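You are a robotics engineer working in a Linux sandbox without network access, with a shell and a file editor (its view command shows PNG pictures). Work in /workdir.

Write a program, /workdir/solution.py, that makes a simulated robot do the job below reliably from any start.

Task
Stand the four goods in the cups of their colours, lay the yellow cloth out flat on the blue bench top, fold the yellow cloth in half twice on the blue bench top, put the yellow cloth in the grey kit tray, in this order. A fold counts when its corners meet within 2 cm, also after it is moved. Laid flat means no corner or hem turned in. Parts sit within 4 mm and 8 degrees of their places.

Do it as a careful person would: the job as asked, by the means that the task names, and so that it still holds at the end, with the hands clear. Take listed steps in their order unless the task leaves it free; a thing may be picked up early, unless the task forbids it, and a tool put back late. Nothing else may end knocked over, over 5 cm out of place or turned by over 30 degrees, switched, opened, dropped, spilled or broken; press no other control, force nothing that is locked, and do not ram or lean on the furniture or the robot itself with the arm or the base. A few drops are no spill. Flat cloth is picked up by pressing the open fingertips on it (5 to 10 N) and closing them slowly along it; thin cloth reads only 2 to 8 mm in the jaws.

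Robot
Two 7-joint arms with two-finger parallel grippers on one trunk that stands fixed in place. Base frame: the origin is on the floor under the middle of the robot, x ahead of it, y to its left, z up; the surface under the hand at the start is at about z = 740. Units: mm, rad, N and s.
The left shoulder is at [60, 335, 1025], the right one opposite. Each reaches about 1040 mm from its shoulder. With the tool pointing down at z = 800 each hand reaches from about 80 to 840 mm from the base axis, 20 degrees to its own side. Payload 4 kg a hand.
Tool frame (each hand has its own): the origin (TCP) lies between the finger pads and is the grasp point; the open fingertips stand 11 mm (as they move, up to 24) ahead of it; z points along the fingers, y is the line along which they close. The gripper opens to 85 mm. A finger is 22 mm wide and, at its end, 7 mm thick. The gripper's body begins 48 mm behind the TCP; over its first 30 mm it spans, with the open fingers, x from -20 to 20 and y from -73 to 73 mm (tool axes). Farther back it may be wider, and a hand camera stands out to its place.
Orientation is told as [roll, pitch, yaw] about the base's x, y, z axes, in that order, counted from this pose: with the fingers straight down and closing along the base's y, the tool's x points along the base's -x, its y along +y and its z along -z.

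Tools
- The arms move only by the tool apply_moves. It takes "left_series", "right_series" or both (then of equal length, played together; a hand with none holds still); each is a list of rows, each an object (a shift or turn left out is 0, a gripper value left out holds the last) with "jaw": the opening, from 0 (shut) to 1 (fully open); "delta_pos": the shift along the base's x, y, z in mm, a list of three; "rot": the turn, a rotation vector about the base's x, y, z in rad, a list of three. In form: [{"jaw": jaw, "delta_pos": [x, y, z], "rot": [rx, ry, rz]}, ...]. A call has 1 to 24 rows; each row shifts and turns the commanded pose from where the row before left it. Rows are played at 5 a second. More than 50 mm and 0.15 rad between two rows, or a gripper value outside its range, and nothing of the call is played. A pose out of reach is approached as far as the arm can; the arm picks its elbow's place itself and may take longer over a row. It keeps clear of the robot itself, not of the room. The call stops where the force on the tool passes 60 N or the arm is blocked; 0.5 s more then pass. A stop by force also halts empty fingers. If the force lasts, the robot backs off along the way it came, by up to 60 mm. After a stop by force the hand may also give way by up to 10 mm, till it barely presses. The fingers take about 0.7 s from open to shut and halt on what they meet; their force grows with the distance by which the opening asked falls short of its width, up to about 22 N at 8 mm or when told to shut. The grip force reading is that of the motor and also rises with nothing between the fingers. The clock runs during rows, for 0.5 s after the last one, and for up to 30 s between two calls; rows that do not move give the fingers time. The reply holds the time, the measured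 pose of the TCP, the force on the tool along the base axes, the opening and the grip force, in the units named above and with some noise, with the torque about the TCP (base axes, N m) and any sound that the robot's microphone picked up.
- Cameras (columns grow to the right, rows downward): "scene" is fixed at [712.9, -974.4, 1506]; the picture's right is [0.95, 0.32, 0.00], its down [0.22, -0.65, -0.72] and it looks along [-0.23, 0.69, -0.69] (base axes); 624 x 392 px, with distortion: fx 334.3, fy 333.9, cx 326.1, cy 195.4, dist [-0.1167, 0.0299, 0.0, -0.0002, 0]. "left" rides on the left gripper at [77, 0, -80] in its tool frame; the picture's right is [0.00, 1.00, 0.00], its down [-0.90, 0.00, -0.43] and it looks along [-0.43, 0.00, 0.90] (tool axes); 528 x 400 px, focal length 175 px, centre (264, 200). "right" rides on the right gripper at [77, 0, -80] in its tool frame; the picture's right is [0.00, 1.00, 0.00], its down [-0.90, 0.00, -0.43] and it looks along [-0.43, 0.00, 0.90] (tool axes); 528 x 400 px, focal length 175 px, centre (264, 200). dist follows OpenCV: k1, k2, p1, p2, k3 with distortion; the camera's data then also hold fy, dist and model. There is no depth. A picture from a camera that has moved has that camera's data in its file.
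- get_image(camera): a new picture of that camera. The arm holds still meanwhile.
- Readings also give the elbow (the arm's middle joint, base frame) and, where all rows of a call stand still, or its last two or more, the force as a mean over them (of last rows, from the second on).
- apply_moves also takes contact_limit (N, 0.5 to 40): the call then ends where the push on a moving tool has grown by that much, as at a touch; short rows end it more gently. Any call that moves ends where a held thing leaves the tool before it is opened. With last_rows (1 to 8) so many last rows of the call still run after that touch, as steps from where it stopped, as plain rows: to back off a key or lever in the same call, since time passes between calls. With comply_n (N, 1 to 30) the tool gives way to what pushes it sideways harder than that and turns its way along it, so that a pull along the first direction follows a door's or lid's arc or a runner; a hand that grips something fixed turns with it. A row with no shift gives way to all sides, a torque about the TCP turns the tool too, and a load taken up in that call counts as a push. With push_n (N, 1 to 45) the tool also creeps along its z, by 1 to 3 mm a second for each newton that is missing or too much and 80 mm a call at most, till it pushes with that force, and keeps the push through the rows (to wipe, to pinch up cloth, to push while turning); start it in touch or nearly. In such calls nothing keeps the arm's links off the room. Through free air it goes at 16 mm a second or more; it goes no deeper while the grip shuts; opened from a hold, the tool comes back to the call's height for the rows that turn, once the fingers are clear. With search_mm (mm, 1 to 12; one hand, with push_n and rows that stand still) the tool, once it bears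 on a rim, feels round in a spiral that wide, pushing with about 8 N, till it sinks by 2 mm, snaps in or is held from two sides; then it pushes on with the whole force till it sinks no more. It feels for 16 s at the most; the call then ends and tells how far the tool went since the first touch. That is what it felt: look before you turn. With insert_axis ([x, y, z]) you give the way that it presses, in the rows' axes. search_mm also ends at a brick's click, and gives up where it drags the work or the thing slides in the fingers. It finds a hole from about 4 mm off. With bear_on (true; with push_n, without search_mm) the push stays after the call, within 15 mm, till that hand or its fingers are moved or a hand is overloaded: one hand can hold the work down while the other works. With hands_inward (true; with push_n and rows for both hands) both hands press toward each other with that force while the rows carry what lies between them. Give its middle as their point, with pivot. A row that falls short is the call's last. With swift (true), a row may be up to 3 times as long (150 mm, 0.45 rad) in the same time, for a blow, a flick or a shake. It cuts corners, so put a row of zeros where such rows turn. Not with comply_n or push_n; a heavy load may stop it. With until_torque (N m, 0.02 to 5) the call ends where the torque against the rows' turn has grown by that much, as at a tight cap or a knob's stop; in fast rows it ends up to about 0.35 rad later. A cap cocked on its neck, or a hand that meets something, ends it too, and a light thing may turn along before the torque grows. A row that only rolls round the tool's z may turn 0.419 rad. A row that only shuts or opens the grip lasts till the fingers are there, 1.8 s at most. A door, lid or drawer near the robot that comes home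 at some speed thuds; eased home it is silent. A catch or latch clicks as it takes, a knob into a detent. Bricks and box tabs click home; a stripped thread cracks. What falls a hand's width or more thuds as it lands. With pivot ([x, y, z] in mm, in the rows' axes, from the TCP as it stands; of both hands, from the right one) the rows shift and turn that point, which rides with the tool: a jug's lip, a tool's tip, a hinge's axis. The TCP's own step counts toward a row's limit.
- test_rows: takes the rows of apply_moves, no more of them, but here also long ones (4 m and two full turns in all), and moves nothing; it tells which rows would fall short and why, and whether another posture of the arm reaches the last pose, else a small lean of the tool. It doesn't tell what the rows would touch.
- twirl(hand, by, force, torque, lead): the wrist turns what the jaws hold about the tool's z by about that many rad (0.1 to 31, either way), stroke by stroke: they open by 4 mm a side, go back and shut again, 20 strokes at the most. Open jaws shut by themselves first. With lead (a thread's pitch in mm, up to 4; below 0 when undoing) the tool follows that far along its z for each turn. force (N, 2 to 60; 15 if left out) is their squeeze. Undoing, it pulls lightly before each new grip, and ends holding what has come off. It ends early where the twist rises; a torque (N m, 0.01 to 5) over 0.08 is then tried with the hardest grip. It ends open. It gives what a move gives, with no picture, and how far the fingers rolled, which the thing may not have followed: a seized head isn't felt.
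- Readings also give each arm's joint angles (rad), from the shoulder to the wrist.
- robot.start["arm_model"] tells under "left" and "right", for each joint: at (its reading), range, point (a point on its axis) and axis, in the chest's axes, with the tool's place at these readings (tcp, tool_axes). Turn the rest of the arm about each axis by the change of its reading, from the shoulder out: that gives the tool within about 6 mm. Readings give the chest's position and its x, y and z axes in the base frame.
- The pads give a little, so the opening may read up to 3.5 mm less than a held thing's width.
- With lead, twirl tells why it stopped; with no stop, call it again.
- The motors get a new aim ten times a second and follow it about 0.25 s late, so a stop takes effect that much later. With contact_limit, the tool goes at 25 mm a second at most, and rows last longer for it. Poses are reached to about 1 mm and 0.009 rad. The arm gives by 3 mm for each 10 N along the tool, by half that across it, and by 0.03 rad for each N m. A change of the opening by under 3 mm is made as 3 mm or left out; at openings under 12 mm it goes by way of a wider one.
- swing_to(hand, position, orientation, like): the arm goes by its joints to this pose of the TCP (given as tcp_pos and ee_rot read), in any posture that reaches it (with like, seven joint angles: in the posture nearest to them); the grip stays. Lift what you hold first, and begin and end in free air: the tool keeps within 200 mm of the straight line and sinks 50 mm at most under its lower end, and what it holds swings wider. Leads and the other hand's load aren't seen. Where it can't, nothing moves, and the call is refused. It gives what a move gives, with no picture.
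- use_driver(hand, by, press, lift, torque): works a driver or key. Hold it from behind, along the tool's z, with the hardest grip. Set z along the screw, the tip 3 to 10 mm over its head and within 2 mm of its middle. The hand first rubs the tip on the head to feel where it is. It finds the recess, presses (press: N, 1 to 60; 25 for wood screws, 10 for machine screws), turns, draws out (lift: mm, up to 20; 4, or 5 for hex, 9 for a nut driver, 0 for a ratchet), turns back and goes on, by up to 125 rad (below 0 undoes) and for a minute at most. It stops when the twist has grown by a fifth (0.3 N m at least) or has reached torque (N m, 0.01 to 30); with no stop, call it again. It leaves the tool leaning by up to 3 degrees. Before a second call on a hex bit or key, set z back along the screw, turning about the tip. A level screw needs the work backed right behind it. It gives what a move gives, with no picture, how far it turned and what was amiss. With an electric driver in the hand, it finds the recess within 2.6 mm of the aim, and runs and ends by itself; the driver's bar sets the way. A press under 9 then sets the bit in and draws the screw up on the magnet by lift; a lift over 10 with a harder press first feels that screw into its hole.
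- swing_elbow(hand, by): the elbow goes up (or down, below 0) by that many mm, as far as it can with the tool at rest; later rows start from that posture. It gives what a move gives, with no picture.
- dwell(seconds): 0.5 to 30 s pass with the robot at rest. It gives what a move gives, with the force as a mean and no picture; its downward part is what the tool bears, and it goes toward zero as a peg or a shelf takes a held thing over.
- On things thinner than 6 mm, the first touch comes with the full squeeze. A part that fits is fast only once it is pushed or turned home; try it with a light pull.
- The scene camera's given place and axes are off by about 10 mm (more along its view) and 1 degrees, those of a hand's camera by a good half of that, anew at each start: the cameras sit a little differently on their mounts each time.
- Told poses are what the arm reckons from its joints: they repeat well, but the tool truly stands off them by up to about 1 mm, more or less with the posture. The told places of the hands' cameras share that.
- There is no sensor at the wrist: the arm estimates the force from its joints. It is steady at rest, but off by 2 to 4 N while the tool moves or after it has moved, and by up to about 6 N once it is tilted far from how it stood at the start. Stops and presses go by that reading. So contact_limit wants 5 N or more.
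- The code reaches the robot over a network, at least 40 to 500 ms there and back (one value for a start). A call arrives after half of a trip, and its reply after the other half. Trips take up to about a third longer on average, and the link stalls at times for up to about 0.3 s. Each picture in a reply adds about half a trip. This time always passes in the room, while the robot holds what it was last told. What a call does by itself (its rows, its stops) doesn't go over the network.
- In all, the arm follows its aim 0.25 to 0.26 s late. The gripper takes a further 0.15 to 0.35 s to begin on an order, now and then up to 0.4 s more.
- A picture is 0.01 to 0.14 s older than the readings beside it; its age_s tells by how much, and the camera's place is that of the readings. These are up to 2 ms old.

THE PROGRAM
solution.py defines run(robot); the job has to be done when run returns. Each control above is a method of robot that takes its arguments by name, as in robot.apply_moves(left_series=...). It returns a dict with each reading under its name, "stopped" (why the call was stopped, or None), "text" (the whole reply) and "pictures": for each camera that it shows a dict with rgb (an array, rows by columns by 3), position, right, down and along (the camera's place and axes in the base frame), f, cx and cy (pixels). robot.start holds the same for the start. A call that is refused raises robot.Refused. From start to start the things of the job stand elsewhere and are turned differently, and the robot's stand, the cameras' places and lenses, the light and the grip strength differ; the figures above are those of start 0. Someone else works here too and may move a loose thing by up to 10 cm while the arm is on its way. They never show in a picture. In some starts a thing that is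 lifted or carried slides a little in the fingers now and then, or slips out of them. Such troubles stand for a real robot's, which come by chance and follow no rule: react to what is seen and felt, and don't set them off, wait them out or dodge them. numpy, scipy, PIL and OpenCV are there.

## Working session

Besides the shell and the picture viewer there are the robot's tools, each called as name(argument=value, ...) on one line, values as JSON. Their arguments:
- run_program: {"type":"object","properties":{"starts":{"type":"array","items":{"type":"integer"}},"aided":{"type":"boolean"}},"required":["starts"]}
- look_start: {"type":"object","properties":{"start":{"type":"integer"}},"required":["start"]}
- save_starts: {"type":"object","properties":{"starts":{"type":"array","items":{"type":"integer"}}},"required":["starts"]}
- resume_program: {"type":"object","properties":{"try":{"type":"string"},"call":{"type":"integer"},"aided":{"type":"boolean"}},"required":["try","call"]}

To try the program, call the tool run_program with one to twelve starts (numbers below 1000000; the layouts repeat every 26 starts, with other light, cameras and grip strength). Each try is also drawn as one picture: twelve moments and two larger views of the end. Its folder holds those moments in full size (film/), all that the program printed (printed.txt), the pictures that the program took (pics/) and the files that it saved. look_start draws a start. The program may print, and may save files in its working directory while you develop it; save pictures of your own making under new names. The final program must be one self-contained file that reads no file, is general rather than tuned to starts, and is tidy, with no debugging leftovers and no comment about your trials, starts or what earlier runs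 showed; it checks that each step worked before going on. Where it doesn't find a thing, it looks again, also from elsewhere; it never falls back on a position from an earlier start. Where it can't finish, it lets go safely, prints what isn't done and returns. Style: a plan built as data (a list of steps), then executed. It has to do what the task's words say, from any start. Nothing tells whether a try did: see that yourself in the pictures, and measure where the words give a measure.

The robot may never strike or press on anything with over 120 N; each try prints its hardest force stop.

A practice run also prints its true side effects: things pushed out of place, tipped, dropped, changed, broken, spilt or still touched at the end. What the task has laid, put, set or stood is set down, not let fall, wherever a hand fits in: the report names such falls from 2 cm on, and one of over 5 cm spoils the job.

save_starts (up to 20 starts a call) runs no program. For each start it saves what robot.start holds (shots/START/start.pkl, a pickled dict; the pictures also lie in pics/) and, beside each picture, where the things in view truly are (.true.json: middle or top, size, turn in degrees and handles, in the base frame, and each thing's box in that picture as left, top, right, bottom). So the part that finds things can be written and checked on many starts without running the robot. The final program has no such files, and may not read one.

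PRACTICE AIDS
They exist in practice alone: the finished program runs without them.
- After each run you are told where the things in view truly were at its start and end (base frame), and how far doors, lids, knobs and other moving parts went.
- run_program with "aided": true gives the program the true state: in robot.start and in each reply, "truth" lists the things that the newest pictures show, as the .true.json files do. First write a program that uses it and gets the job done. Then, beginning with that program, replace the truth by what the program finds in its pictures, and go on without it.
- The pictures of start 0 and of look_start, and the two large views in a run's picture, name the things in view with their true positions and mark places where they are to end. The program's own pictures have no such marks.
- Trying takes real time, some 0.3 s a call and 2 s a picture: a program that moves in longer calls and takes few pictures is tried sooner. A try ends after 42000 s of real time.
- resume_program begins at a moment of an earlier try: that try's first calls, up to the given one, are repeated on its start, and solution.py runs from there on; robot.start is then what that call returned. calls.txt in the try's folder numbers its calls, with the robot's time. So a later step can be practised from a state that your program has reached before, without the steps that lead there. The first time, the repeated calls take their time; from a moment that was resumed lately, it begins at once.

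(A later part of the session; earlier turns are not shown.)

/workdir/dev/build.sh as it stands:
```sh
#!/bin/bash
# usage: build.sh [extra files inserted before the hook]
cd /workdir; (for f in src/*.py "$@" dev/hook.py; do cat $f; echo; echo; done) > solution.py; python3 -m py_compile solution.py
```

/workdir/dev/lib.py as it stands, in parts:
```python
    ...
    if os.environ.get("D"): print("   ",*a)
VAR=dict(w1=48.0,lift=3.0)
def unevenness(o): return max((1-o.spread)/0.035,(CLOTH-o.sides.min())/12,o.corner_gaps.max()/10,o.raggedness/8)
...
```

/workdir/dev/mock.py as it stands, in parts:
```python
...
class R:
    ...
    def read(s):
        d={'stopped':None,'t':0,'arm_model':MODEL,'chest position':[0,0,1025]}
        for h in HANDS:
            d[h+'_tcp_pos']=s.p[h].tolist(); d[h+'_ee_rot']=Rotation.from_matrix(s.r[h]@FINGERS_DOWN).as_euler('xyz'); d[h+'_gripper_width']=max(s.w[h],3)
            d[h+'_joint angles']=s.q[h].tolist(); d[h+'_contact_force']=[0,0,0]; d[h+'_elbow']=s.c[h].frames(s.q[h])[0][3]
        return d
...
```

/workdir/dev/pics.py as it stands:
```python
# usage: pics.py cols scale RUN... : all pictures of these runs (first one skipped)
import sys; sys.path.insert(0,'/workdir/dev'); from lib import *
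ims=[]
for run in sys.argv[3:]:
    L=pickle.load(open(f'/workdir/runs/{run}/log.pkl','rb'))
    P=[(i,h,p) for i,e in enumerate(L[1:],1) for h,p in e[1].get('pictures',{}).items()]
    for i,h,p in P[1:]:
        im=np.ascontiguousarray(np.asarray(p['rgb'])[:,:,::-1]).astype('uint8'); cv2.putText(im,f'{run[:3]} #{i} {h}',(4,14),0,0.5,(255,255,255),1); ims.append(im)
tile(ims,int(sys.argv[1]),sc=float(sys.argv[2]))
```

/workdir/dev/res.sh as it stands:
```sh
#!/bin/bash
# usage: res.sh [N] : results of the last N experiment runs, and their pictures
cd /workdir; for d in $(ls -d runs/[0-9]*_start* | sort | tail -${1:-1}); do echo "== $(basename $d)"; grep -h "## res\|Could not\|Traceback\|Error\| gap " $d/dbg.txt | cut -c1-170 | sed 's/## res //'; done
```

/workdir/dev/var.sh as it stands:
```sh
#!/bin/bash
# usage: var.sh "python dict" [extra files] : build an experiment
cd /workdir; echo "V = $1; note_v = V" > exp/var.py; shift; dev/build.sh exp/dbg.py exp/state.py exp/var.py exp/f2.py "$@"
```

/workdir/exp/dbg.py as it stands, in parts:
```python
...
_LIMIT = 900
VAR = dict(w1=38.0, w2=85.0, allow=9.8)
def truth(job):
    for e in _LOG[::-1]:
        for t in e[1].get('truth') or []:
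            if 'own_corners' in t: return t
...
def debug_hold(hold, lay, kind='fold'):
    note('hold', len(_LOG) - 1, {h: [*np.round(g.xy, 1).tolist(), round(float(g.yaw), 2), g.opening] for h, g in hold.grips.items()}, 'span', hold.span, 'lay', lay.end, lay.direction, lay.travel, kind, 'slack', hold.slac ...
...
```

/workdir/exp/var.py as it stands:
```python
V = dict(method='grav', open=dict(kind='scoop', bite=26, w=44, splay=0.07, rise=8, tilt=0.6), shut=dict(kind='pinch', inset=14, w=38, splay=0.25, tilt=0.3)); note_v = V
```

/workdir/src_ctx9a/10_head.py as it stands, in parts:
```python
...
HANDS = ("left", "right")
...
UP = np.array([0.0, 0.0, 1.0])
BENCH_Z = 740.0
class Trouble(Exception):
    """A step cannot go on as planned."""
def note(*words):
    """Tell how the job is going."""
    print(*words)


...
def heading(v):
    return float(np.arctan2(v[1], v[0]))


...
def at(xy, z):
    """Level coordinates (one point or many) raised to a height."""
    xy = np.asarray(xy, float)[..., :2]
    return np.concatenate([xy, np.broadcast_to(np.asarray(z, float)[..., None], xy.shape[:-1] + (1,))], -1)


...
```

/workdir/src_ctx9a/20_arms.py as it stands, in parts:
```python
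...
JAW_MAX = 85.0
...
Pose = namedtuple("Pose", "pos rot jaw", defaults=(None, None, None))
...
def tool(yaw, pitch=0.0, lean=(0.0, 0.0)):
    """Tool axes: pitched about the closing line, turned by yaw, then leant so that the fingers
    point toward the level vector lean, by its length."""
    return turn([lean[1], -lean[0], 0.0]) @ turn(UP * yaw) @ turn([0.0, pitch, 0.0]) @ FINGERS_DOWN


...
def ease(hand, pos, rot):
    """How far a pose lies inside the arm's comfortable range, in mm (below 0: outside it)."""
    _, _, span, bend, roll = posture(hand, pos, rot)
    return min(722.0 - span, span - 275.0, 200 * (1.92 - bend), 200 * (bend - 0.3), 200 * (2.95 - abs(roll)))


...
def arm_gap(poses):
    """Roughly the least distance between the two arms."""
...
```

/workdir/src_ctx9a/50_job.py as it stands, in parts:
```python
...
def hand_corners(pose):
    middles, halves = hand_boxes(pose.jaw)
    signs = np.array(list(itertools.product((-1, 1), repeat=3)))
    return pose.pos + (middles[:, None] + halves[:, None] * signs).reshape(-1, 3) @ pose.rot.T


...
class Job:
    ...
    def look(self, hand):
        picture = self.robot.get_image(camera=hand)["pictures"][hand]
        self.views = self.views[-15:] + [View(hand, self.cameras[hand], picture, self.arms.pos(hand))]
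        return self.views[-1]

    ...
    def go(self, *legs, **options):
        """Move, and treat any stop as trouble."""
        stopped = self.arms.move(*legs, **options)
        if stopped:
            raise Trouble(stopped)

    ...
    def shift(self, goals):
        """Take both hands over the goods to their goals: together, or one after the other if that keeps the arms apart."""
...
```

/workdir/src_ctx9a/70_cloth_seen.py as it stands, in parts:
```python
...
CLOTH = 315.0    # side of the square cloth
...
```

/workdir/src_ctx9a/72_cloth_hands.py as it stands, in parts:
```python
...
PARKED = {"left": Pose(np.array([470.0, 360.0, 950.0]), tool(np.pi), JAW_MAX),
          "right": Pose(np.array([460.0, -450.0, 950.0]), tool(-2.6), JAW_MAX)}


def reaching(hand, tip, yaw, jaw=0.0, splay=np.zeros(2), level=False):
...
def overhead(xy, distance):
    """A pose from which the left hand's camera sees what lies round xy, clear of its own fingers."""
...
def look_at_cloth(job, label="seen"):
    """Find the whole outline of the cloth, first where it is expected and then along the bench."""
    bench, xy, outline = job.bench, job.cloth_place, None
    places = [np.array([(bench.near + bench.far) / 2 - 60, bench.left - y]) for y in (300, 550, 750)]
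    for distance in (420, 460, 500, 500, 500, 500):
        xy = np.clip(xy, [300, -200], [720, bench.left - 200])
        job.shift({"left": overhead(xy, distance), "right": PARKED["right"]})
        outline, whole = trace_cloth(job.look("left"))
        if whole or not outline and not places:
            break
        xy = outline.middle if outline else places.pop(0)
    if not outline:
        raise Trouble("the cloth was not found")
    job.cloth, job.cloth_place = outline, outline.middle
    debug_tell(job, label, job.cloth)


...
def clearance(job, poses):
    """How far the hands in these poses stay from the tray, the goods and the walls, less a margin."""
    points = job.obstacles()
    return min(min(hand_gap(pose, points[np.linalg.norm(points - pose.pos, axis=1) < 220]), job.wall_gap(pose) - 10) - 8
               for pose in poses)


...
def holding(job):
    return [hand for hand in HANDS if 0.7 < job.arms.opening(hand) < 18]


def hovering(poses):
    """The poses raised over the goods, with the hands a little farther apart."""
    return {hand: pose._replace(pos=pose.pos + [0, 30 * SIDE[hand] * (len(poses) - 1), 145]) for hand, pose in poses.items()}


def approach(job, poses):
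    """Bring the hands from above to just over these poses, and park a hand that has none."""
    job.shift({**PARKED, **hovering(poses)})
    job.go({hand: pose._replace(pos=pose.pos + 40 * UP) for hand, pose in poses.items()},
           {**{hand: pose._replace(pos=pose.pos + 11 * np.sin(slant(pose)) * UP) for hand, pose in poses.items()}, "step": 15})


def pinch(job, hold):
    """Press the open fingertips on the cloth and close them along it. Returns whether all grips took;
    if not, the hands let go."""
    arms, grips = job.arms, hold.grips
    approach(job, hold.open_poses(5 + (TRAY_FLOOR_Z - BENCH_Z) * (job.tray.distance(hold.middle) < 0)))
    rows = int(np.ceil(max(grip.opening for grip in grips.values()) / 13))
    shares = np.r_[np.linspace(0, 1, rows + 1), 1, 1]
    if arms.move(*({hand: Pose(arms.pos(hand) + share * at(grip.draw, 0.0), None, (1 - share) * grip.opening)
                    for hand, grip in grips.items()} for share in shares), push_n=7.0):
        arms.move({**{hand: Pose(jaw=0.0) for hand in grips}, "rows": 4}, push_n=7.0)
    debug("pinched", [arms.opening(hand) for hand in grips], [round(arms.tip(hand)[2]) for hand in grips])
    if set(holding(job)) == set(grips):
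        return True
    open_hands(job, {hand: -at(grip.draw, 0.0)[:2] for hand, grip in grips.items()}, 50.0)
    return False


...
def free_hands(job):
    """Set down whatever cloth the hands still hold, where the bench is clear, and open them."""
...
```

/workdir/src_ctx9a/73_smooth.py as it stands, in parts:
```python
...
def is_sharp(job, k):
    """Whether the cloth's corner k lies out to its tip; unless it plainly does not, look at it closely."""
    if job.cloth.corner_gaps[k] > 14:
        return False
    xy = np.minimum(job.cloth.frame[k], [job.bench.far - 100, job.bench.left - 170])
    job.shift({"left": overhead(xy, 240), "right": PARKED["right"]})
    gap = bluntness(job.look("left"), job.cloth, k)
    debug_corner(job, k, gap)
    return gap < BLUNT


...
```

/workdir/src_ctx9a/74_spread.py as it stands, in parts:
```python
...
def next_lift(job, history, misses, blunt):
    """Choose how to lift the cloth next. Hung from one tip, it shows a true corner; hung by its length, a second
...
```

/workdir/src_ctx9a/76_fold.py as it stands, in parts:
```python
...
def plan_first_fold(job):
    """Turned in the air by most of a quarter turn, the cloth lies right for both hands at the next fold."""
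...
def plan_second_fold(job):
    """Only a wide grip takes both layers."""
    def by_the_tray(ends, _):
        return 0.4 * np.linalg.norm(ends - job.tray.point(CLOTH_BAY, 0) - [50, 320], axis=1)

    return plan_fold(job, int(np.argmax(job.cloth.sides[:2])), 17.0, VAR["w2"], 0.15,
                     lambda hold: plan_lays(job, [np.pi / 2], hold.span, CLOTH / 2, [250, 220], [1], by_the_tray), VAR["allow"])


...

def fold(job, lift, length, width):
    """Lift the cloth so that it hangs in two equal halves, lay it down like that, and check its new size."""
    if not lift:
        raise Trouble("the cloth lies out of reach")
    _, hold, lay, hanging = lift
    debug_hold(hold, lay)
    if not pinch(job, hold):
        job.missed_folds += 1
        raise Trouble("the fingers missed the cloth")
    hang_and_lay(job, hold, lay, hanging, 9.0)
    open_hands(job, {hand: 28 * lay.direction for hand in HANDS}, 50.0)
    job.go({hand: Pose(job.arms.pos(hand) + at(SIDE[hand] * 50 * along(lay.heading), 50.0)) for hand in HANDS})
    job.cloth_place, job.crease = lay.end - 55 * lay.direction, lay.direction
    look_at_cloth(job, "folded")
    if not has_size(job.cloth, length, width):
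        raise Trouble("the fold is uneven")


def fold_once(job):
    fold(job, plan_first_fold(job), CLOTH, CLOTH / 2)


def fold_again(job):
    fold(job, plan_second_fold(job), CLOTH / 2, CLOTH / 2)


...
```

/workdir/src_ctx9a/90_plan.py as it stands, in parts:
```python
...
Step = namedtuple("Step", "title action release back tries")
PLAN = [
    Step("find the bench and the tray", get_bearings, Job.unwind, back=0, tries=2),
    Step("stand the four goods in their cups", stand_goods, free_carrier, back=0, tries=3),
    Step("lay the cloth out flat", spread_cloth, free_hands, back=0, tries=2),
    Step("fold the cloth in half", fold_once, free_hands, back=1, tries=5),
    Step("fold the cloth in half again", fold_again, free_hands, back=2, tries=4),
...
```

View /workdir/view/a.png

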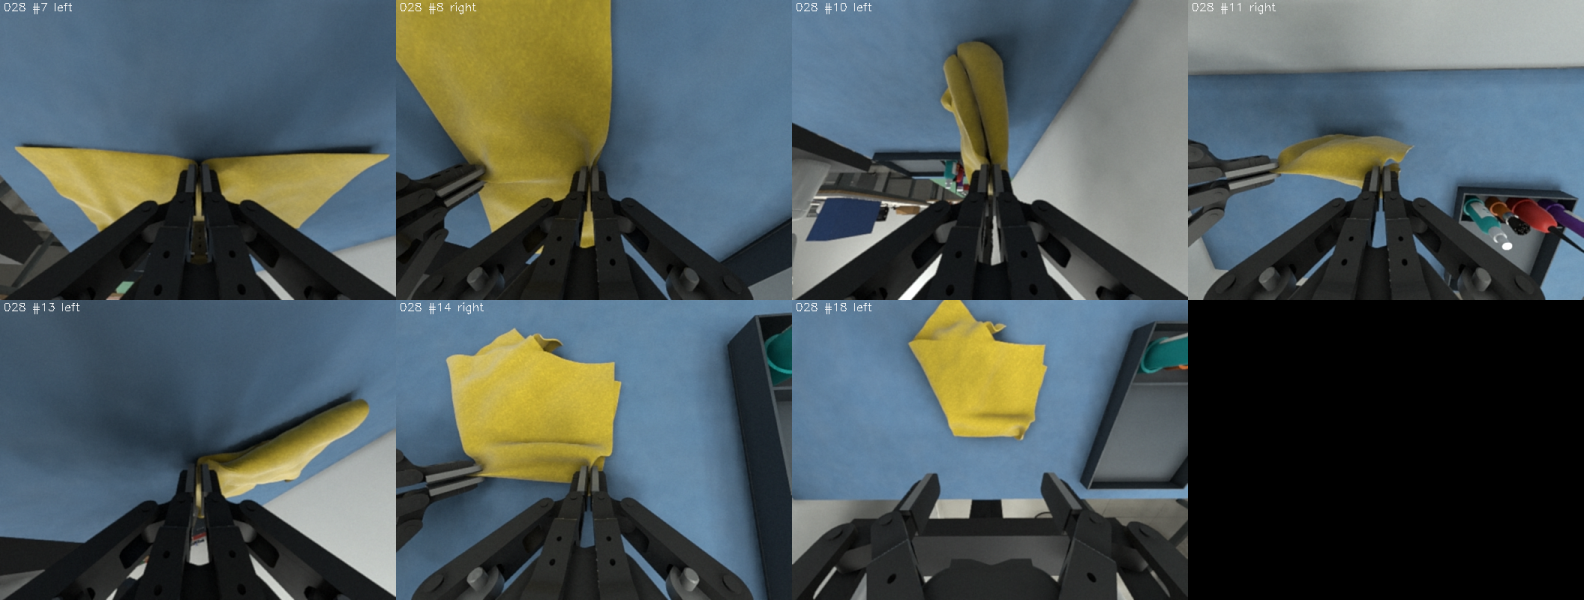

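```bash
cd /workdir && dev/var.sh "dict(method='grav', open=dict(kind='scoop', bite=42, w=58, splay=0.07, rise=8, tilt=0.6), shut=dict(kind='pinch', inset=14, w=38, splay=0.3, tilt=0.3))"
```

```text
(no output)
```

resume_program(try="027_start72", call=159, aided=true)

```text
start 72: the program ran to its end; ended at 375 s after 18 calls; force stops 0; side effects: none; picture: runs/029_start72/film.png
truly, at the start (base frame, mm): teal spray bottle middle [552.0, -98.0, 794.0], turned 58.0 degrees; orange keyboard brush middle [649.0, -198.0, 779.0], turned 40.0 degrees; red air blower middle [716.0, -110.0, 796.0], turned -22.0 degrees; purple swab tube middle [446.0, -132.0, 786.0], turned 47.0 degrees; yellow cloth middle [496.0, 139.0, 764.0], its own corners [[451.0, 137.0, 741.0], [500.0, 55.0, 741.0], [439.0, 90.0, 762.0], [564.0, 252.0, 742.0]], 21% lying open; blue bench top top [605.0, -55.0, 740.0], turned -90.0 degrees; grey kit tray top [479.0, -345.0, 744.0], turned -90.0 degrees; grey kit tray middle [515.0, -345.0, 755.0], turned -90.0 degrees
truly, at the end (base frame, mm): teal spray bottle middle [622.0, -265.0, 798.0], turned 38.0 degrees; orange keyboard brush middle [622.0, -317.0, 783.0], turned 28.0 degrees; red air blower middle [622.0, -370.0, 800.0], turned 117.0 degrees; purple swab tube middle [622.0, -426.0, 790.0], turned 10.0 degrees; yellow cloth middle [584.0, -7.0, 750.0], its own corners [[638.0, -39.0, 741.0], [702.0, 23.0, 741.0], [646.0, -106.0, 741.0], [603.0, -126.0, 745.0]], 33% lying open; blue bench top top [605.0, -55.0, 740.0], turned -90.0 degrees; grey kit tray top [479.0, -345.0, 744.0], turned -90.0 degrees; grey kit tray middle [515.0, -345.0, 755.0], turned -90.0 degrees; red scrap tray middle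 [585.0, -820.0, 754.0], turned -90.0 degrees
```

```bash
cd /workdir && dev/var.sh "dict(method='grav', push=22.0, length=130, open=dict(kind='pinch', inset=15, w=58, splay=0.15, tilt=0.0), shut=dict(kind='pinch', inset=15, w=58, splay=0.15, tilt=0.0))"
```

```text
(no output)
```

resume_program(try="027_start72", call=159, aided=true)

```text
start 72: the program ran to its end; ended at 384 s after 20 calls; force stops 0; side effects: none; picture: runs/030_start72/film.png
truly, at the start (base frame, mm): teal spray bottle middle [552.0, -98.0, 794.0], turned 58.0 degrees; orange keyboard brush middle [649.0, -198.0, 779.0], turned 40.0 degrees; red air blower middle [716.0, -110.0, 796.0], turned -22.0 degrees; purple swab tube middle [446.0, -132.0, 786.0], turned 47.0 degrees; yellow cloth middle [496.0, 139.0, 764.0], its own corners [[451.0, 137.0, 741.0], [500.0, 55.0, 741.0], [439.0, 90.0, 762.0], [564.0, 252.0, 742.0]], 21% lying open; blue bench top top [605.0, -55.0, 740.0], turned -90.0 degrees; grey kit tray top [479.0, -345.0, 744.0], turned -90.0 degrees; grey kit tray middle [515.0, -345.0, 755.0], turned -90.0 degrees
truly, at the end (base frame, mm): teal spray bottle middle [622.0, -265.0, 798.0], turned 38.0 degrees; orange keyboard brush middle [622.0, -317.0, 783.0], turned 28.0 degrees; red air blower middle [622.0, -370.0, 800.0], turned 117.0 degrees; purple swab tube middle [622.0, -426.0, 790.0], turned 10.0 degrees; yellow cloth middle [551.0, -28.0, 745.0], its own corners [[626.0, -96.0, 742.0], [628.0, -105.0, 743.0], [628.0, -109.0, 747.0], [613.0, -104.0, 743.0]], 26% lying open; blue bench top top [605.0, -55.0, 740.0], turned -90.0 degrees; grey kit tray top [479.0, -345.0, 744.0], turned -90.0 degrees; grey kit tray middle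 [515.0, -345.0, 755.0], turned -90.0 degrees; red scrap tray middle [585.0, -820.0, 754.0], turned -90.0 degrees
```

```bash
cd /workdir && dev/res.sh 2; python dev/pics.py 4 0.7 029_start72 030_start72
```

```text
== 029_start72
    gap 42.32 14.54 [105.38722408792447, 11.448383706400456]
flat -155,87,8 -157,85,1 159,95,4 156,90,1
pinched [3.6, 6.4] -134,85,9 -134,86,1 151,81,7 149,79,1
hung -30,83,41 -86,18,1 -1,100,45 2,-18,1
laid [3.6, 2.3] 95,105,6 133,20,1 138,88,1 198,-42,1
free 97,106,5 132,19,1 140,86,1 196,-43,1
ERR 179
== 030_start72
    gap 33.07 34.50 [102.95192140758931, 35.98628538503481]
flat -155,73,8 -158,71,1 159,81,4 156,77,1
pinched [4.4, 4.4] -123,78,9 -127,76,1 135,78,4 133,74,1
hung -26,64,13 -17,60,1 14,65,1 -11,68,1
laid [4.0, 4.0] 116,80,3 129,72,2 135,82,6 133,78,2
free 107,84,3 120,76,2 122,89,7 122,85,3
ERR 16
```

View /workdir/view/a.png

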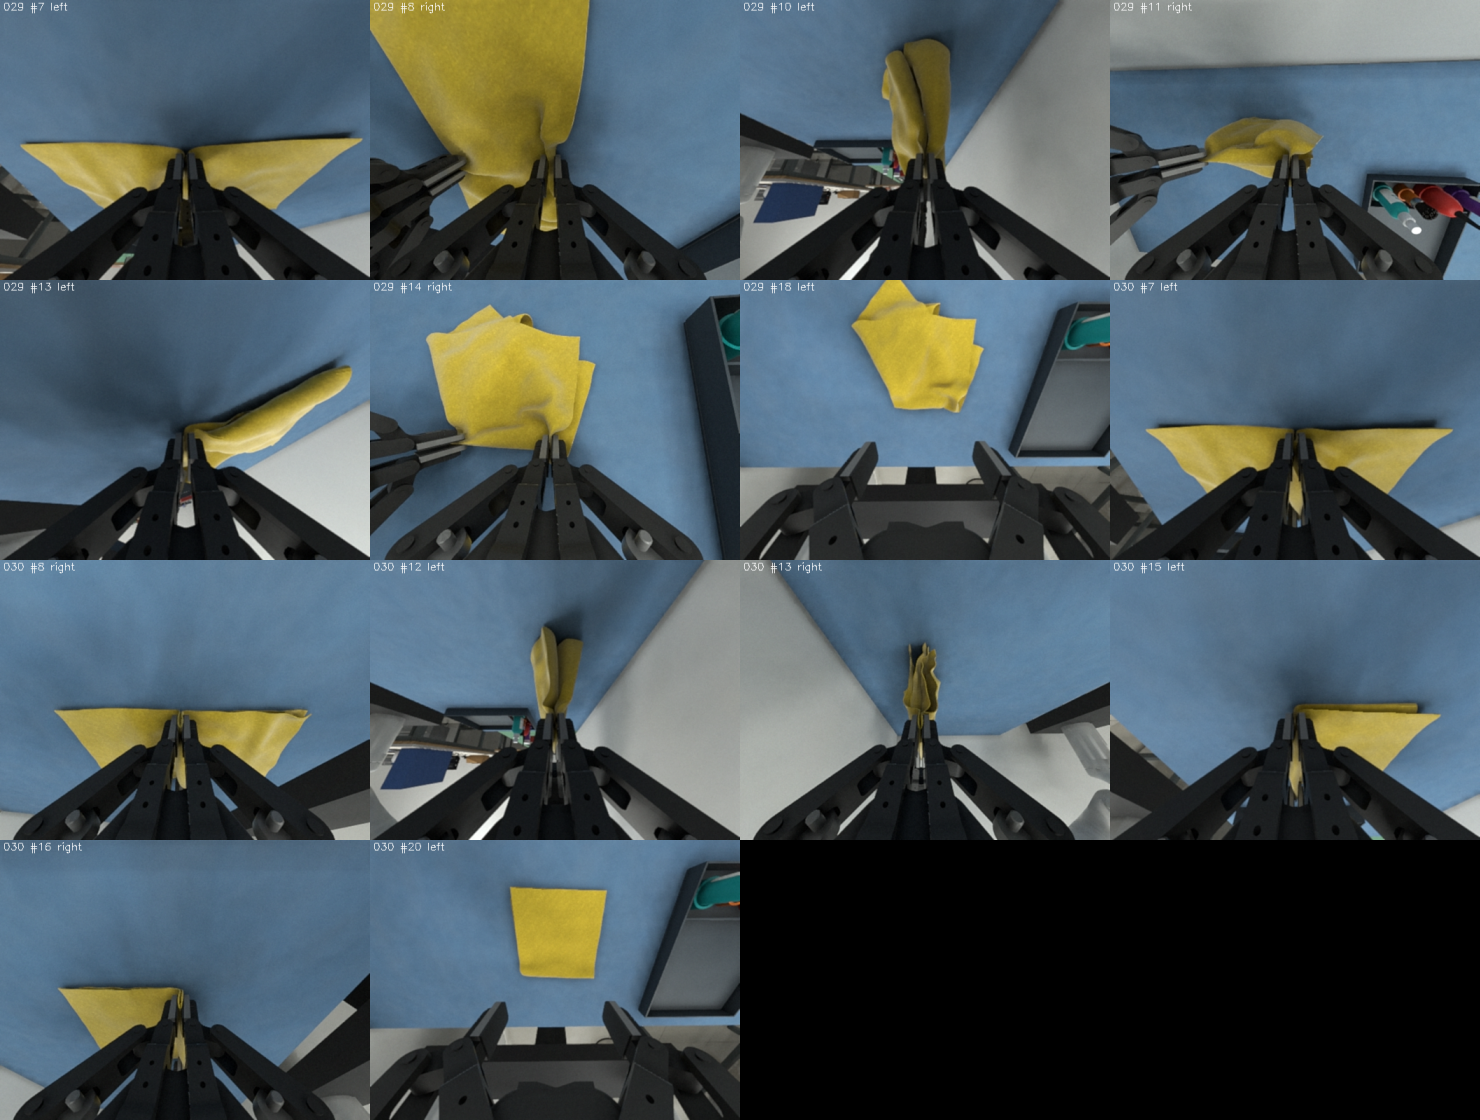

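```bash
cd /workdir
cat > dev/vp.sh <<'E'
#!/bin/bash
# usage: vp.sh push w allow tilt "more" : symmetric along-edge pinch variant
cd /workdir; dev/var.sh "dict(method='grav', push=$1, length=157-$2/2, open=dict(kind='pinch', inset=15, w=$2, allow=-$3, splay=0.15, tilt=$4), shut=dict(kind='pinch', inset=15, w=$2, allow=-$3, splay=0.15, tilt=$4), $5)"
E
chmod +x dev/vp.sh; dev/vp.sh 22.0 38 0 0
```

```text
(no output)
```

resume_program(try="027_start72", call=159, aided=true)

```text
start 72: the program ran to its end; ended at 379 s after 20 calls; force stops 0; side effects: none; picture: runs/031_start72/film.png
truly, at the start (base frame, mm): teal spray bottle middle [552.0, -98.0, 794.0], turned 58.0 degrees; orange keyboard brush middle [649.0, -198.0, 779.0], turned 40.0 degrees; red air blower middle [716.0, -110.0, 796.0], turned -22.0 degrees; purple swab tube middle [446.0, -132.0, 786.0], turned 47.0 degrees; yellow cloth middle [496.0, 139.0, 764.0], its own corners [[451.0, 137.0, 741.0], [500.0, 55.0, 741.0], [439.0, 90.0, 762.0], [564.0, 252.0, 742.0]], 21% lying open; blue bench top top [605.0, -55.0, 740.0], turned -90.0 degrees; grey kit tray top [479.0, -345.0, 744.0], turned -90.0 degrees; grey kit tray middle [515.0, -345.0, 755.0], turned -90.0 degrees
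truly, at the end (base frame, mm): teal spray bottle middle [622.0, -265.0, 798.0], turned 38.0 degrees; orange keyboard brush middle [622.0, -317.0, 783.0], turned 28.0 degrees; red air blower middle [622.0, -370.0, 800.0], turned 117.0 degrees; purple swab tube middle [622.0, -426.0, 790.0], turned 10.0 degrees; yellow cloth middle [566.0, -23.0, 745.0], its own corners [[642.0, -92.0, 741.0], [648.0, -91.0, 741.0], [645.0, -103.0, 747.0], [628.0, -99.0, 744.0]], 28% lying open; blue bench top top [605.0, -55.0, 740.0], turned -90.0 degrees; grey kit tray top [479.0, -345.0, 744.0], turned -90.0 degrees; grey kit tray middle [515.0, -345.0, 755.0], turned -90.0 degrees; red scrap tray middle [585.0, -820.0, 754.0], turned -90.0 degrees
```

```bash
cd /workdir && dev/vp.sh 14.0 58 0 0
```

```text
(no output)
```

resume_program(try="027_start72", call=159, aided=true)

```text
start 72: the program ran to its end; ended at 379 s after 20 calls; force stops 0; side effects: none; picture: runs/032_start72/film.png
truly, at the start (base frame, mm): teal spray bottle middle [552.0, -98.0, 794.0], turned 58.0 degrees; orange keyboard brush middle [649.0, -198.0, 779.0], turned 40.0 degrees; red air blower middle [716.0, -110.0, 796.0], turned -22.0 degrees; purple swab tube middle [446.0, -132.0, 786.0], turned 47.0 degrees; yellow cloth middle [496.0, 139.0, 764.0], its own corners [[451.0, 137.0, 741.0], [500.0, 55.0, 741.0], [439.0, 90.0, 762.0], [564.0, 252.0, 742.0]], 21% lying open; blue bench top top [605.0, -55.0, 740.0], turned -90.0 degrees; grey kit tray top [479.0, -345.0, 744.0], turned -90.0 degrees; grey kit tray middle [515.0, -345.0, 755.0], turned -90.0 degrees
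truly, at the end (base frame, mm): teal spray bottle middle [622.0, -265.0, 798.0], turned 38.0 degrees; orange keyboard brush middle [622.0, -317.0, 783.0], turned 28.0 degrees; red air blower middle [622.0, -370.0, 800.0], turned 117.0 degrees; purple swab tube middle [622.0, -426.0, 790.0], turned 10.0 degrees; yellow cloth middle [551.0, -26.0, 745.0], its own corners [[627.0, -92.0, 742.0], [630.0, -100.0, 742.0], [632.0, -105.0, 745.0], [613.0, -101.0, 743.0]], 26% lying open; blue bench top top [605.0, -55.0, 740.0], turned -90.0 degrees; grey kit tray top [479.0, -345.0, 744.0], turned -90.0 degrees; grey kit tray middle [515.0, -345.0, 755.0], turned -90.0 degrees; red scrap tray middle [585.0, -820.0, 754.0], turned -90.0 degrees
```

```bash
cd /workdir && dev/vp.sh 22.0 52 -8 0.35
```

```text
(no output)
```

resume_program(try="027_start72", call=159, aided=true)

```text
start 72: the program ran to its end; ended at 381 s after 20 calls; force stops 0; side effects: none; picture: runs/033_start72/film.png
truly, at the start (base frame, mm): teal spray bottle middle [552.0, -98.0, 794.0], turned 58.0 degrees; orange keyboard brush middle [649.0, -198.0, 779.0], turned 40.0 degrees; red air blower middle [716.0, -110.0, 796.0], turned -22.0 degrees; purple swab tube middle [446.0, -132.0, 786.0], turned 47.0 degrees; yellow cloth middle [496.0, 139.0, 764.0], its own corners [[451.0, 137.0, 741.0], [500.0, 55.0, 741.0], [439.0, 90.0, 762.0], [564.0, 252.0, 742.0]], 21% lying open; blue bench top top [605.0, -55.0, 740.0], turned -90.0 degrees; grey kit tray top [479.0, -345.0, 744.0], turned -90.0 degrees; grey kit tray middle [515.0, -345.0, 755.0], turned -90.0 degrees
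truly, at the end (base frame, mm): teal spray bottle middle [622.0, -265.0, 798.0], turned 38.0 degrees; orange keyboard brush middle [622.0, -317.0, 783.0], turned 28.0 degrees; red air blower middle [622.0, -370.0, 800.0], turned 117.0 degrees; purple swab tube middle [622.0, -426.0, 790.0], turned 10.0 degrees; yellow cloth middle [558.0, -15.0, 746.0], its own corners [[639.0, -81.0, 741.0], [640.0, -86.0, 743.0], [635.0, -94.0, 749.0], [625.0, -85.0, 743.0]], 26% lying open; blue bench top top [605.0, -55.0, 740.0], turned -90.0 degrees; grey kit tray top [479.0, -345.0, 744.0], turned -90.0 degrees; grey kit tray middle [515.0, -345.0, 755.0], turned -90.0 degrees; red scrap tray middle [585.0, -820.0, 754.0], turned -90.0 degrees
```

```bash
cd /workdir && dev/res.sh 3; grep -h push_n runs/03[0-3]_start72/dbg.txt | cut -c1-210
```

```text
== 031_start72
    gap 34.04 34.44 [104.04365946700284, 37.525938271320655]
flat -155,73,8 -157,71,1 159,81,4 156,76,1
pinched [4.4, 2.9] -133,77,9 -136,77,1 146,80,5 147,75,1
hung -44,69,11 -37,65,1 21,74,1 -32,62,1
laid [3.2, 2.3] 129,80,4 143,73,1 148,82,7 149,72,1
free 122,79,4 136,72,1 139,83,7 142,71,1
ERR 22
== 032_start72
    gap 33.07 34.50 [102.95192140758931, 35.98628538503481]
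flat -155,73,8 -158,71,1 159,81,4 156,77,1
pinched [4.0, 4.4] -125,74,9 -127,73,1 134,80,4 134,76,1
hung -38,67,16 -25,60,6 5,70,2 -4,65,4
laid [3.6, 4.4] 115,80,2 129,71,1 135,82,4 133,78,1
free 107,81,3 121,72,2 126,85,5 124,80,2
ERR 20
== 033_start72
    gap 33.39 34.44 [105.21522006403532, 37.972015200404826]
flat -159,73,8 -161,71,1 155,81,4 152,76,1
pinched [8.8, 3.6] -130,78,9 -134,76,1 135,84,5 135,79,1
hung -49,68,11 -46,71,1 -16,80,1 -29,74,1
laid [5.6, 3.6] 123,72,2 138,68,1 133,84,8 138,73,3
free 119,65,3 133,61,1 129,74,9 134,66,3
ERR 16
5 t354.9 mv2 {'push_n': 22.0} l[493, 96, 763] w52.0 F[-2, 0, 18] e176 r[541, -28, 762] w60.1 F[-3, -2, 14] e-123 
6 t364.0 mv7 {'push_n': 22.0} l[493, 93, 767] w4.4 F[-3, 0, 22] e176 r[543, -24, 768] w4.4 F[-3, -1, 22] e-126 
5 t354.9 mv2 {'push_n': 22.0} l[493, 96, 764] w42.4 F[-1, 0, 13] e175 r[542, -26, 767] w29.6 F[-1, -3, 14] e-122 
6 t358.6 mv5 {'push_n': 22.0} l[495, 94, 767] w4.4 F[-3, -1, 22] e177 r[543, -25, 768] w2.9 F[-1, -2, 22] e-124 
5 t354.9 mv2 {'push_n': 14.0} l[493, 96, 764] w50.4 F[-2, 0, 14] e175 r[540, -28, 763] w58.8 F[-1, -2, 8] e-124 
6 t360.0 mv7 {'push_n': 14.0} l[493, 94, 766] w4.0 F[-3, -2, 14] e175 r[542, -26, 768] w4.4 F[-3, 1, 14] e-126 
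5 t354.7 mv2 {'push_n': 22.0} l[497, 96, 764] w46.4 F[-2, 0, 11] e175 r[545, -26, 764] w54.0 F[-2, -3, 15] e-121 
6 t360.4 mv6 {'push_n': 22.0} l[500, 95, 767] w8.8 F[-1, 0, 22] e175 r[548, -23, 768] w3.6 F[-1, -1, 21] e-124 
```

```bash
cd /workdir
grep -n "var\|stowed" runs/027_start69/dbg.txt | cut -c1-150; sed -n '/stowed call/,$p' runs/027_start69/dbg.txt | head -24 | cut -c1-200; sed -n '/stowed call/,$p' runs/027_start75/dbg.txt | head -18 | cut -c1-200; cat src/10_head.py | sed -n 1,65p; grep -n "class Tray" -A32 src/40_scene.py
```

```text
168:## var {'w1': 38.0, 'w2': 85.0, 'allow': 9.8}
556:## stowed call 360 [[547, -242, 750], [543, -271, 749], [556, -278, 758], [550, -254, 748]] [29, 17, 27, 13, 38, 18] open 0.27 top 774.00
560:## var {'w1': 38.0, 'w2': 68.0, 'allow': 9.8}
## stowed call 360 [[547, -242, 750], [543, -271, 749], [556, -278, 758], [550, -254, 748]] [29, 17, 27, 13, 38, 18] open 0.27 top 774.00
    size? 0.29 [167.7  162.12 181.86 164.33] [2.43 3.21 1.   8.1 ] 7.18
## Done: put the cloth in the tray.
## Could not again: again.
## var {'w1': 38.0, 'w2': 68.0, 'allow': 9.8}
## Done: pick.
361 t821.7 mv17  l[424, -173, 1075] w85.0 F[0, 0, -1] e114 r[461, -450, 949] w84.6 F[1, 0, 1] e-390 
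362 get_image {'camera': 'left'}
## seen call 362 [[547, -242, 750], [543, -271, 749], [556, -278, 758], [550, -254, 748]] [29, 17, 27, 13, 38, 18] open 0.27 top 774.00
    square? 0.29 [174.43 159.76 183.95 165.86] [ 4.32  4.54  2.39 11.36] 7.84
## hold 362 {'left': [536.9, -404.6, 2.41, 48.0]} span 0.00 lay [455.52 260.  ] [-0.  1.] 490 tip slack 0.00
363 t825.1 mv9  l[543, -398, 944] w48.4 F[2, -1, -2] e18 r[462, -458, 950] w84.6 F[1, 1, 0] e-409 stopped in row 9 (left hand): the arm was blocked (hand on the other arm); the commanded pose is now t
## The cloth needs another try: stopped in row 9 (left hand): the arm was blocked (hand on the other arm); the commanded pose is now the measured one.
364 t827.2 mv3  l[542, -397, 948] w45.2 F[1, -2, -1] e16 r[461, -459, 950] w44.9 F[0, 0, 1] e-406 
365 t829.9 mv9  l[430, -187, 1078] w85.0 F[0, 0, -1] e78 r[460, -450, 950] w84.6 F[0, 0, 1] e-389 
366 get_image {'camera': 'left'}
## seen call 366 [[547, -242, 750], [543, -271, 749], [556, -278, 758], [550, -254, 748]] [29, 17, 27, 13, 38, 18] open 0.27 top 774.00
    square? 0.29 [174.32 160.24 183.12 164.68] [ 4.41  4.54  2.47 10.41] 7.42
## hold 366 {'left': [537.1, -402.1, 2.42, 54.0]} span 0.00 lay [455.52 260.  ] [-0.  1.] 490 tip slack 0.00
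367 t833.5 mv9  l[543, -396, 948] w54.2 F[2, 0, 1] e19 r[460, -459, 949] w84.6 F[0, -1, 0] e-406 stopped in row 9 (left hand): the arm was blocked (hand on the other arm); the commanded pose is now th
## The cloth needs another try: stopped in row 9 (left hand): the arm was blocked (hand on the other arm); the commanded pose is now the measured one.
368 t835.3 mv3  l[541, -396, 944] w45.2 F[2, -2, -1] e15 r[461, -460, 949] w44.9 F[0, 0, 0] e-404 
369 t837.8 mv9  l[421, -172, 1076] w85.0 F[0, -1, -1] e112 r[460, -450, 950] w84.6 F[0, 0, 1] e-389 
370 get_image {'camera': 'left'}
## stowed call 365 [[311, -219, 757], [295, -223, 745], [301, -192, 745], [313, -217, 748]] [20, 32, 28, 9, 31, 19] open 0.28 top 781.00
## Could not put the cloth in the tray: the cloth is not all in the tray.
366 t865.1 mv3  l[470, 360, 950] w45.2 F[-1, -1, 1] e324 r[356, -285, 930] w45.2 F[1, 0, 0] e-359 
367 t869.4 mv18  l[402, 21, 1080] w85.1 F[-1, 0, 1] e236 r[461, -450, 949] w85.1 F[2, 2, 1] e-379 
368 get_image {'camera': 'left'}
## seen call 368 [[311, -219, 757], [295, -223, 745], [301, -192, 745], [313, -217, 748]] [20, 32, 28, 9, 31, 19] open 0.28 top 781.00
    square? 0.30 [191.62 158.51 167.38 176.86] [11.15  9.    5.35 18.06] 12.97
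## hold 368 {'left': [438.5, -351.7, 2.36, 48.0]} span 0.00 lay [455. 320.] [-0.  1.] 490 tip slack 0.00
369 t873.0 mv11  l[432, -342, 916] w48.5 F[-2, 1, 1] e-6 r[460, -450, 950] w85.1 F[2, 1, 0] e-378 
370 t875.3 mv6  l[446, -374, 853] w48.5 F[-2, 1, -3] e9 stopped in row 6 (left hand): the arm was blocked (hand on the other arm); the commanded pose is now the measured one
## The cloth needs another try: stopped in row 6 (left hand): the arm was blocked (hand on the other arm); the commanded pose is now the measured one.
371 t877.5 mv4  l[448, -375, 911] w45.2 F[0, -2, 0] e11 r[462, -458, 932] w45.2 F[0, 1, 0] e-380 
372 t880.1 mv9  l[344, -200, 1080] w85.1 F[0, -2, 0] e76 r[460, -451, 950] w85.1 F[0, 2, 0] e-379 
373 get_image {'camera': 'left'}
## seen call 373 [[311, -219, 757], [295, -223, 745], [301, -192, 745], [313, -217, 748]] [20, 32, 28, 9, 31, 19] open 0.28 top 781.00
    square? 0.29 [158.06 159.22 179.94 194.5 ] [13.63  4.8  10.   13.52] 10.40
## hold 373 {'left': [440.9, -344.1, 2.38, 54.0]} span 0.00 lay [455. 320.] [-0.  1.] 490 tip slack 0.00
374 t882.9 mv8  l[437, -340, 914] w54.3 F[-1, -1, 1] e-4 r[461, -449, 951] w85.1 F[2, 2, -1] e-379 
"""Stand four goods in their cups, spread a cloth, fold it twice and lay it in the tray.

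Lengths are in mm and angles in rad, in the robot's base frame unless said otherwise.
The job is the list PLAN at the end of this file; run() works through it.
"""
import contextlib
import itertools
from collections import namedtuple
from functools import cached_property

import cv2
import numpy as np
from scipy.ndimage import gaussian_filter1d, map_coordinates, minimum_filter1d
from scipy.optimize import least_squares
from scipy.spatial.transform import Rotation

HANDS = ("left", "right")
SIDE = {"left": 1.0, "right": -1.0}
UP = np.array([0.0, 0.0, 1.0])
BENCH_Z = 740.0


class Trouble(Exception):
    """A step cannot go on as planned."""


def note(*words):
    """Tell how the job is going."""
    print(*words)


def norm(v):
    return float(np.linalg.norm(v))


def unit(v):
    v = np.asarray(v, float)
    return v / max(norm(v), 1e-9)


def wrap(angle):
    return (angle + np.pi) % (2 * np.pi) - np.pi


def heading(v):
    return float(np.arctan2(v[1], v[0]))


def along(angle):
    return np.array([np.cos(angle), np.sin(angle)])


def across(v):
    """A level vector turned a quarter turn to the left."""
    return np.array([-v[1], v[0]])


def at(xy, z):
    """Level coordinates (one point or many) raised to a height."""
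    xy = np.asarray(xy, float)[..., :2]
    return np.concatenate([xy, np.broadcast_to(np.asarray(z, float)[..., None], xy.shape[:-1] + (1,))], -1)


def turn(rotvec):
    return Rotation.from_rotvec(rotvec).as_matrix()
10:class Tray(namedtuple("Tray", "x y yaw")):
11-    def point(self, ahead, left):
12-        return np.array([self.x, self.y]) + ahead * along(self.yaw) + left * across(along(self.yaw))
13-
14-    def local(self, points):
15-        return (np.asarray(points)[..., :2] - [self.x, self.y]) @ np.array([along(self.yaw), across(along(self.yaw))]).T
16-
17-    def distance(self, points):
18-        """Level distance to the tray's outer wall, below 0 inside it."""
19-        over = np.abs(self.local(points)) - TRAY_HALF
20-        return np.linalg.norm(np.maximum(over, 0), axis=-1) + np.minimum(over.max(-1), 0)
21-
22-    def cup(self, colour):
23-        return self.point(CUP_ROW, CUPS[colour][0])
24-
25-
26-class Bench(namedtuple("Bench", "near far right left")):
27-    def margins(self, points):
28-        """Distances to the four edges, above 0 on the bench."""
29-        x, y = np.asarray(points)[..., 0], np.asarray(points)[..., 1]
30-        return np.stack([x - self.near, self.far - x, y - self.right, self.left - y], -1)
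31-
32-
33-def spot_cups(view):
34-    """Search a whole picture for the row of cups. Returns the rough tray and the pixel of each cup seen."""
35-    cell, half = 2.0, 230
36-    origin = view.eye[:2] - cell * half
37-    grid = origin + cell * np.stack(np.meshgrid(*[np.arange(2 * half)] * 2), -1)
38-    pixels = view.project(at(grid, CUP_RIM_Z)).astype(np.float32)
39-    peaks = {}
40-    for colour, (_, radius) in CUPS.items():
41-        top = cv2.remap(view.mask(colour) * view.hsv[..., 2] ** 2, pixels, None, cv2.INTER_LINEAR)
42-        distance = cell * np.hypot(*np.mgrid[-15:16, -15:16])
```

```bash
cd /workdir && python - <<'E'
import re
p='src/72_cloth_hands.py'; s=open(p).read()
s=s.replace('''          "right": Pose(np.array([460.0, -450.0, 950.0]), tool(-2.6), JAW_MAX)}
''','''          "right": Pose(np.array([460.0, -450.0, 950.0]), tool(-2.6), JAW_MAX)}
RETREAT = {"left": np.array([-170.0, 10.0, 50.0]), "right": np.array([-100.0, -260.0, 30.0])}
''')
s=s.replace('''def approach(job, poses):
    """Bring the hands from above to just over these poses, and park a hand that has none."""
    job.shift({**PARKED, **hovering(poses)})
''','''def with_parked(poses):
    """These poses, and for a hand that has none a place out of the other's way."""
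    if arm_gap({**PARKED, **poses}) > 70:
        return {**PARKED, **poses}
    return {**{hand: pose._replace(pos=pose.pos + RETREAT[hand]) for hand, pose in PARKED.items()}, **poses}


def approach(job, poses):
    """Bring the hands from above to just over these poses, and park a hand that has none."""
    job.shift({**with_parked(poses), **hovering(poses)})
''')
s=s.replace('def pinch(job, hold):','def pinch(job, hold, push=7.0):').replace('for share in shares), push_n=7.0)','for share in shares), push_n=push)').replace('"rows": 4}, push_n=7.0)','"rows": 4}, push_n=push)')
s=s.replace('job.shift({"left": overhead(xy, distance), "right": PARKED["right"]})','job.shift(with_parked({"left": overhead(xy, distance)}))')
open(p,'w').write(s)
p='src/73_smooth.py'; s=open(p).read()
s=s.replace('job.shift({"left": overhead(xy, 240), "right": PARKED["right"]})','job.shift(with_parked({"left": overhead(xy, 240)}))')
open(p,'w').write(s)
p='src/76_fold.py'; s=open(p).read()
s=s.replace('def fold(job, lift, length, width):','def fold(job, lift, push, length, width):').replace('''    if not pinch(job, hold):
        job.missed_folds''','''    if not pinch(job, hold, push):
        job.missed_folds''').replace('plan_first_fold(job), CLOTH,','plan_first_fold(job), 7.0, CLOTH,').replace('plan_second_fold(job), CLOTH / 2,','plan_second_fold(job), VAR["push"], CLOTH / 2,')
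s=s.replace('17.0, VAR["w2"], 0.15','15.0, VAR["w2"], 0.15')
s=s.replace('''    if not pinch(job, hold):
        raise Trouble("the fingers missed the cloth")
    legs''','''    if not pinch(job, hold, VAR["stow"]):
        raise Trouble("the fingers missed the cloth")
    legs''')
open(p,'w').write(s)
p='dev/lib.py'; s=open(p).read()
s=s.replace("VAR=dict(w1=48.0,lift=3.0)","VAR=dict(w1=38.0,w2=58.0,allow=6.0,push=20.0,stow=7.0)")
open(p,'w').write(s)
p='exp/dbg.py'; s=open(p).read()
s=s.replace("VAR = dict(w1=38.0, w2=85.0, allow=9.8)","VAR = dict(w1=38.0, w2=58.0, allow=6.0, push=20.0, stow=18.0)")
open(p,'w').write(s)
E
cat > exp/pic.py <<'E'
# extra pictures for developing the fold checks
_hang = hang_and_lay
def hang_and_lay(job, hold, lay, length, last_height):
    if last_height == 9.0:
        for hand in HANDS: job.look(hand)
        note('pic pinch', len(_LOG) - 1)
    _hang(job, hold, lay, length, last_height)
def side_look(job, xy, yaw, pitch, distance, hand):
    rot = tool(yaw, pitch)
    axis = rot @ np.array([-0.43, 0, 0.9])
    pose = Pose(at(xy, BENCH_Z) - distance * axis - rot @ np.array([77.0, 0, -80]), rot, JAW_MAX)
    low = hand_corners(pose)[:, 2].min()
    pose = pose._replace(pos=pose.pos + UP * max(0, BENCH_Z + 32 - low))
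    if ease(hand, pose.pos, pose.rot) > 0 and clearance(job, [pose]) > 0:
        job.shift({**with_parked({hand: pose}), hand: pose._replace(pos=pose.pos + 110 * UP)}); job.go({hand: pose}, {}); job.look(hand)
        note('pic side', len(_LOG) - 1)
        return True
_fold = fold
def fold(job, lift, push, length, width):
    try: _fold(job, lift, push, length, width)
    finally:
        if job.cloth.spread < 0.6 and not holding(job):
            c = np.array(truth(job)['own_corners'])[:, :2]
            spots = [c.mean(0)] if length < 200 else [c[np.argmax(c[:, 0])], c[np.argmin(c[:, 0])]]
            for xy in spots:
                job.shift(with_parked({'left': overhead(np.minimum(xy, [job.bench.far - 100, 999]), 190)})); job.look('left'); note('pic top', len(_LOG) - 1)
            if length < 200:
                out = heading(spots[0] - job.cloth.middle)
                for yaw in (out, ):
                    any(side_look(job, spots[0], yaw + d + np.pi, -0.25, 170, h) for d in (0, 0.5, -0.5) for h in HANDS)
E
cat > exp/r4.py <<'E'
_EXTRA = dict(cloth_place=np.array([520.0, 40.0]), missed_folds=0, crease=None, load=None)
def first_tip(job):
    look_at_cloth(job); lift = next_lift(job, [], 0, None); debug_hold(lift.hold, lift.lay, lift.kind)
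    if pinch(job, lift.hold): hang_and_lay(job, lift.hold, lift.lay, lift.length, 12.0)
    free_hands(job); look_at_cloth(job)
PLAN[:] = [Step('look', look_at_cloth, free_hands, 0, 1)] + [s._replace(tries=1) for s in PLAN[4:6]] + [Step('tip', first_tip, free_hands, 0, 1)]
E
dev/build.sh exp/dbg.py exp/state.py exp/pic.py exp/r4.py
```

```text
(no output)
```

resume_program(try="027_start72", call=159, aided=true)

```text
start 72: the program ran to its end; ended at 434 s after 40 calls; force stops 0; side effects: none; picture: runs/034_start72/film.png
truly, at the start (base frame, mm): teal spray bottle middle [552.0, -98.0, 794.0], turned 58.0 degrees; orange keyboard brush middle [649.0, -198.0, 779.0], turned 40.0 degrees; red air blower middle [716.0, -110.0, 796.0], turned -22.0 degrees; purple swab tube middle [446.0, -132.0, 786.0], turned 47.0 degrees; yellow cloth middle [496.0, 139.0, 764.0], its own corners [[451.0, 137.0, 741.0], [500.0, 55.0, 741.0], [439.0, 90.0, 762.0], [564.0, 252.0, 742.0]], 21% lying open; blue bench top top [605.0, -55.0, 740.0], turned -90.0 degrees; grey kit tray top [479.0, -345.0, 744.0], turned -90.0 degrees; grey kit tray middle [515.0, -345.0, 755.0], turned -90.0 degrees
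truly, at the end (base frame, mm): teal spray bottle middle [622.0, -265.0, 798.0], turned 38.0 degrees; orange keyboard brush middle [622.0, -317.0, 783.0], turned 28.0 degrees; red air blower middle [622.0, -370.0, 800.0], turned 117.0 degrees; purple swab tube middle [622.0, -426.0, 790.0], turned 10.0 degrees; yellow cloth middle [494.0, -337.0, 749.0], its own corners [[570.0, -259.0, 747.0], [581.0, -277.0, 753.0], [588.0, -306.0, 776.0], [580.0, -289.0, 748.0]], 28% lying open; blue bench top top [605.0, -55.0, 740.0], turned -90.0 degrees; grey kit tray top [479.0, -345.0, 744.0], turned -90.0 degrees; grey kit tray middle [515.0, -345.0, 755.0], turned -90.0 degrees; red scrap tray middle [585.0, -820.0, 754.0], turned -90.0 degrees
```

```bash
cd /workdir; grep -v "^[0-9]* t.* mv[0-9]*  .*e-*[0-9]* *$\|get_image" runs/034_start72/dbg.txt | cut -c1-190; python dev/pics.py 3 1 034_start72
```

```text
## state of 027_start72 [0]
## seen call 2 [[394, -88, 741], [689, 19, 741], [693, 16, 744], [397, -89, 748]] [314, 6, 314, 8, 317, 311] open 0.51 top 753.00
## Done: look.
    comfort 38.04
## hold 2 {'left': [495.4, 96.0, -1.2, 58.0], 'right': [541.7, -24.7, 1.94, 58.0]} span 129.32 lay [506.42 -20.  ] [-1.  0.] 250 fold slack 0.00
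5 t358.1 mv8 {'push_n': 20.0} l[496, 94, 767] w3.6 F[-4, -2, 21] e173 r[545, -24, 768] w7.5 F[-2, -1, 19] e-121 
    pinched [3.6, 7.5] [743, 743]
## pic pinch 7
9 t362.4 swing_elbow {'hand': 'right', 'by': 200.0} r[633, -57, 886] w6.4 F[1, 5, 2] e-180  right hand out of reach, approached as far as the arm can: row 1
## folded call 15 [[642, -72, 741], [645, -78, 743], [632, -100, 742], [615, -93, 743]] [7, 26, 18, 34, 30, 34] open 0.26 top 767.00
    size? 0.27 [161.24 175.79 166.51 158.77] [ 7.81  3.91 16.82  4.91] 13.53
## pic top 17
## pic side 20
## Done: fold the cloth in half again.
24 t394.0 swing_elbow {'hand': 'right', 'by': 200.0} r[566, -310, 987] w85.2 F[0, 0, 0] e-375  right hand out of reach, approached as far as the arm can: row 1
    tray [ 515.45 -344.81    0.  ] [ 515. -345.    0.]
    comfort [-110, -34, -421, -53, -735, -107] [ 0. -1.]
29 t406.2 swing_elbow {'hand': 'right', 'by': 200.0} r[481, -20, 910] w56.4 F[-2, -1, -1] e-130  right hand out of reach, approached as far as the arm can: row 1
32 t411.5 mv8 {'push_n': 18.0} r[508, -17, 768] w5.2 F[-7, -1, 19] e-91 
    pinched [5.2] [743]
## stowed call 38 [[570, -259, 747], [581, -277, 753], [588, -306, 776], [580, -289, 748]] [22, 38, 34, 32, 58, 13] open 0.28 top 776.00
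    size? 0.30 [165.16 195.4  193.62 153.52] [ 8.35  9.45 36.33  4.34] 25.80
## Could not put the cloth in the tray: the folds have shifted.
## Not done: put the cloth in the tray; tip.
wall 256 cpu 2
```

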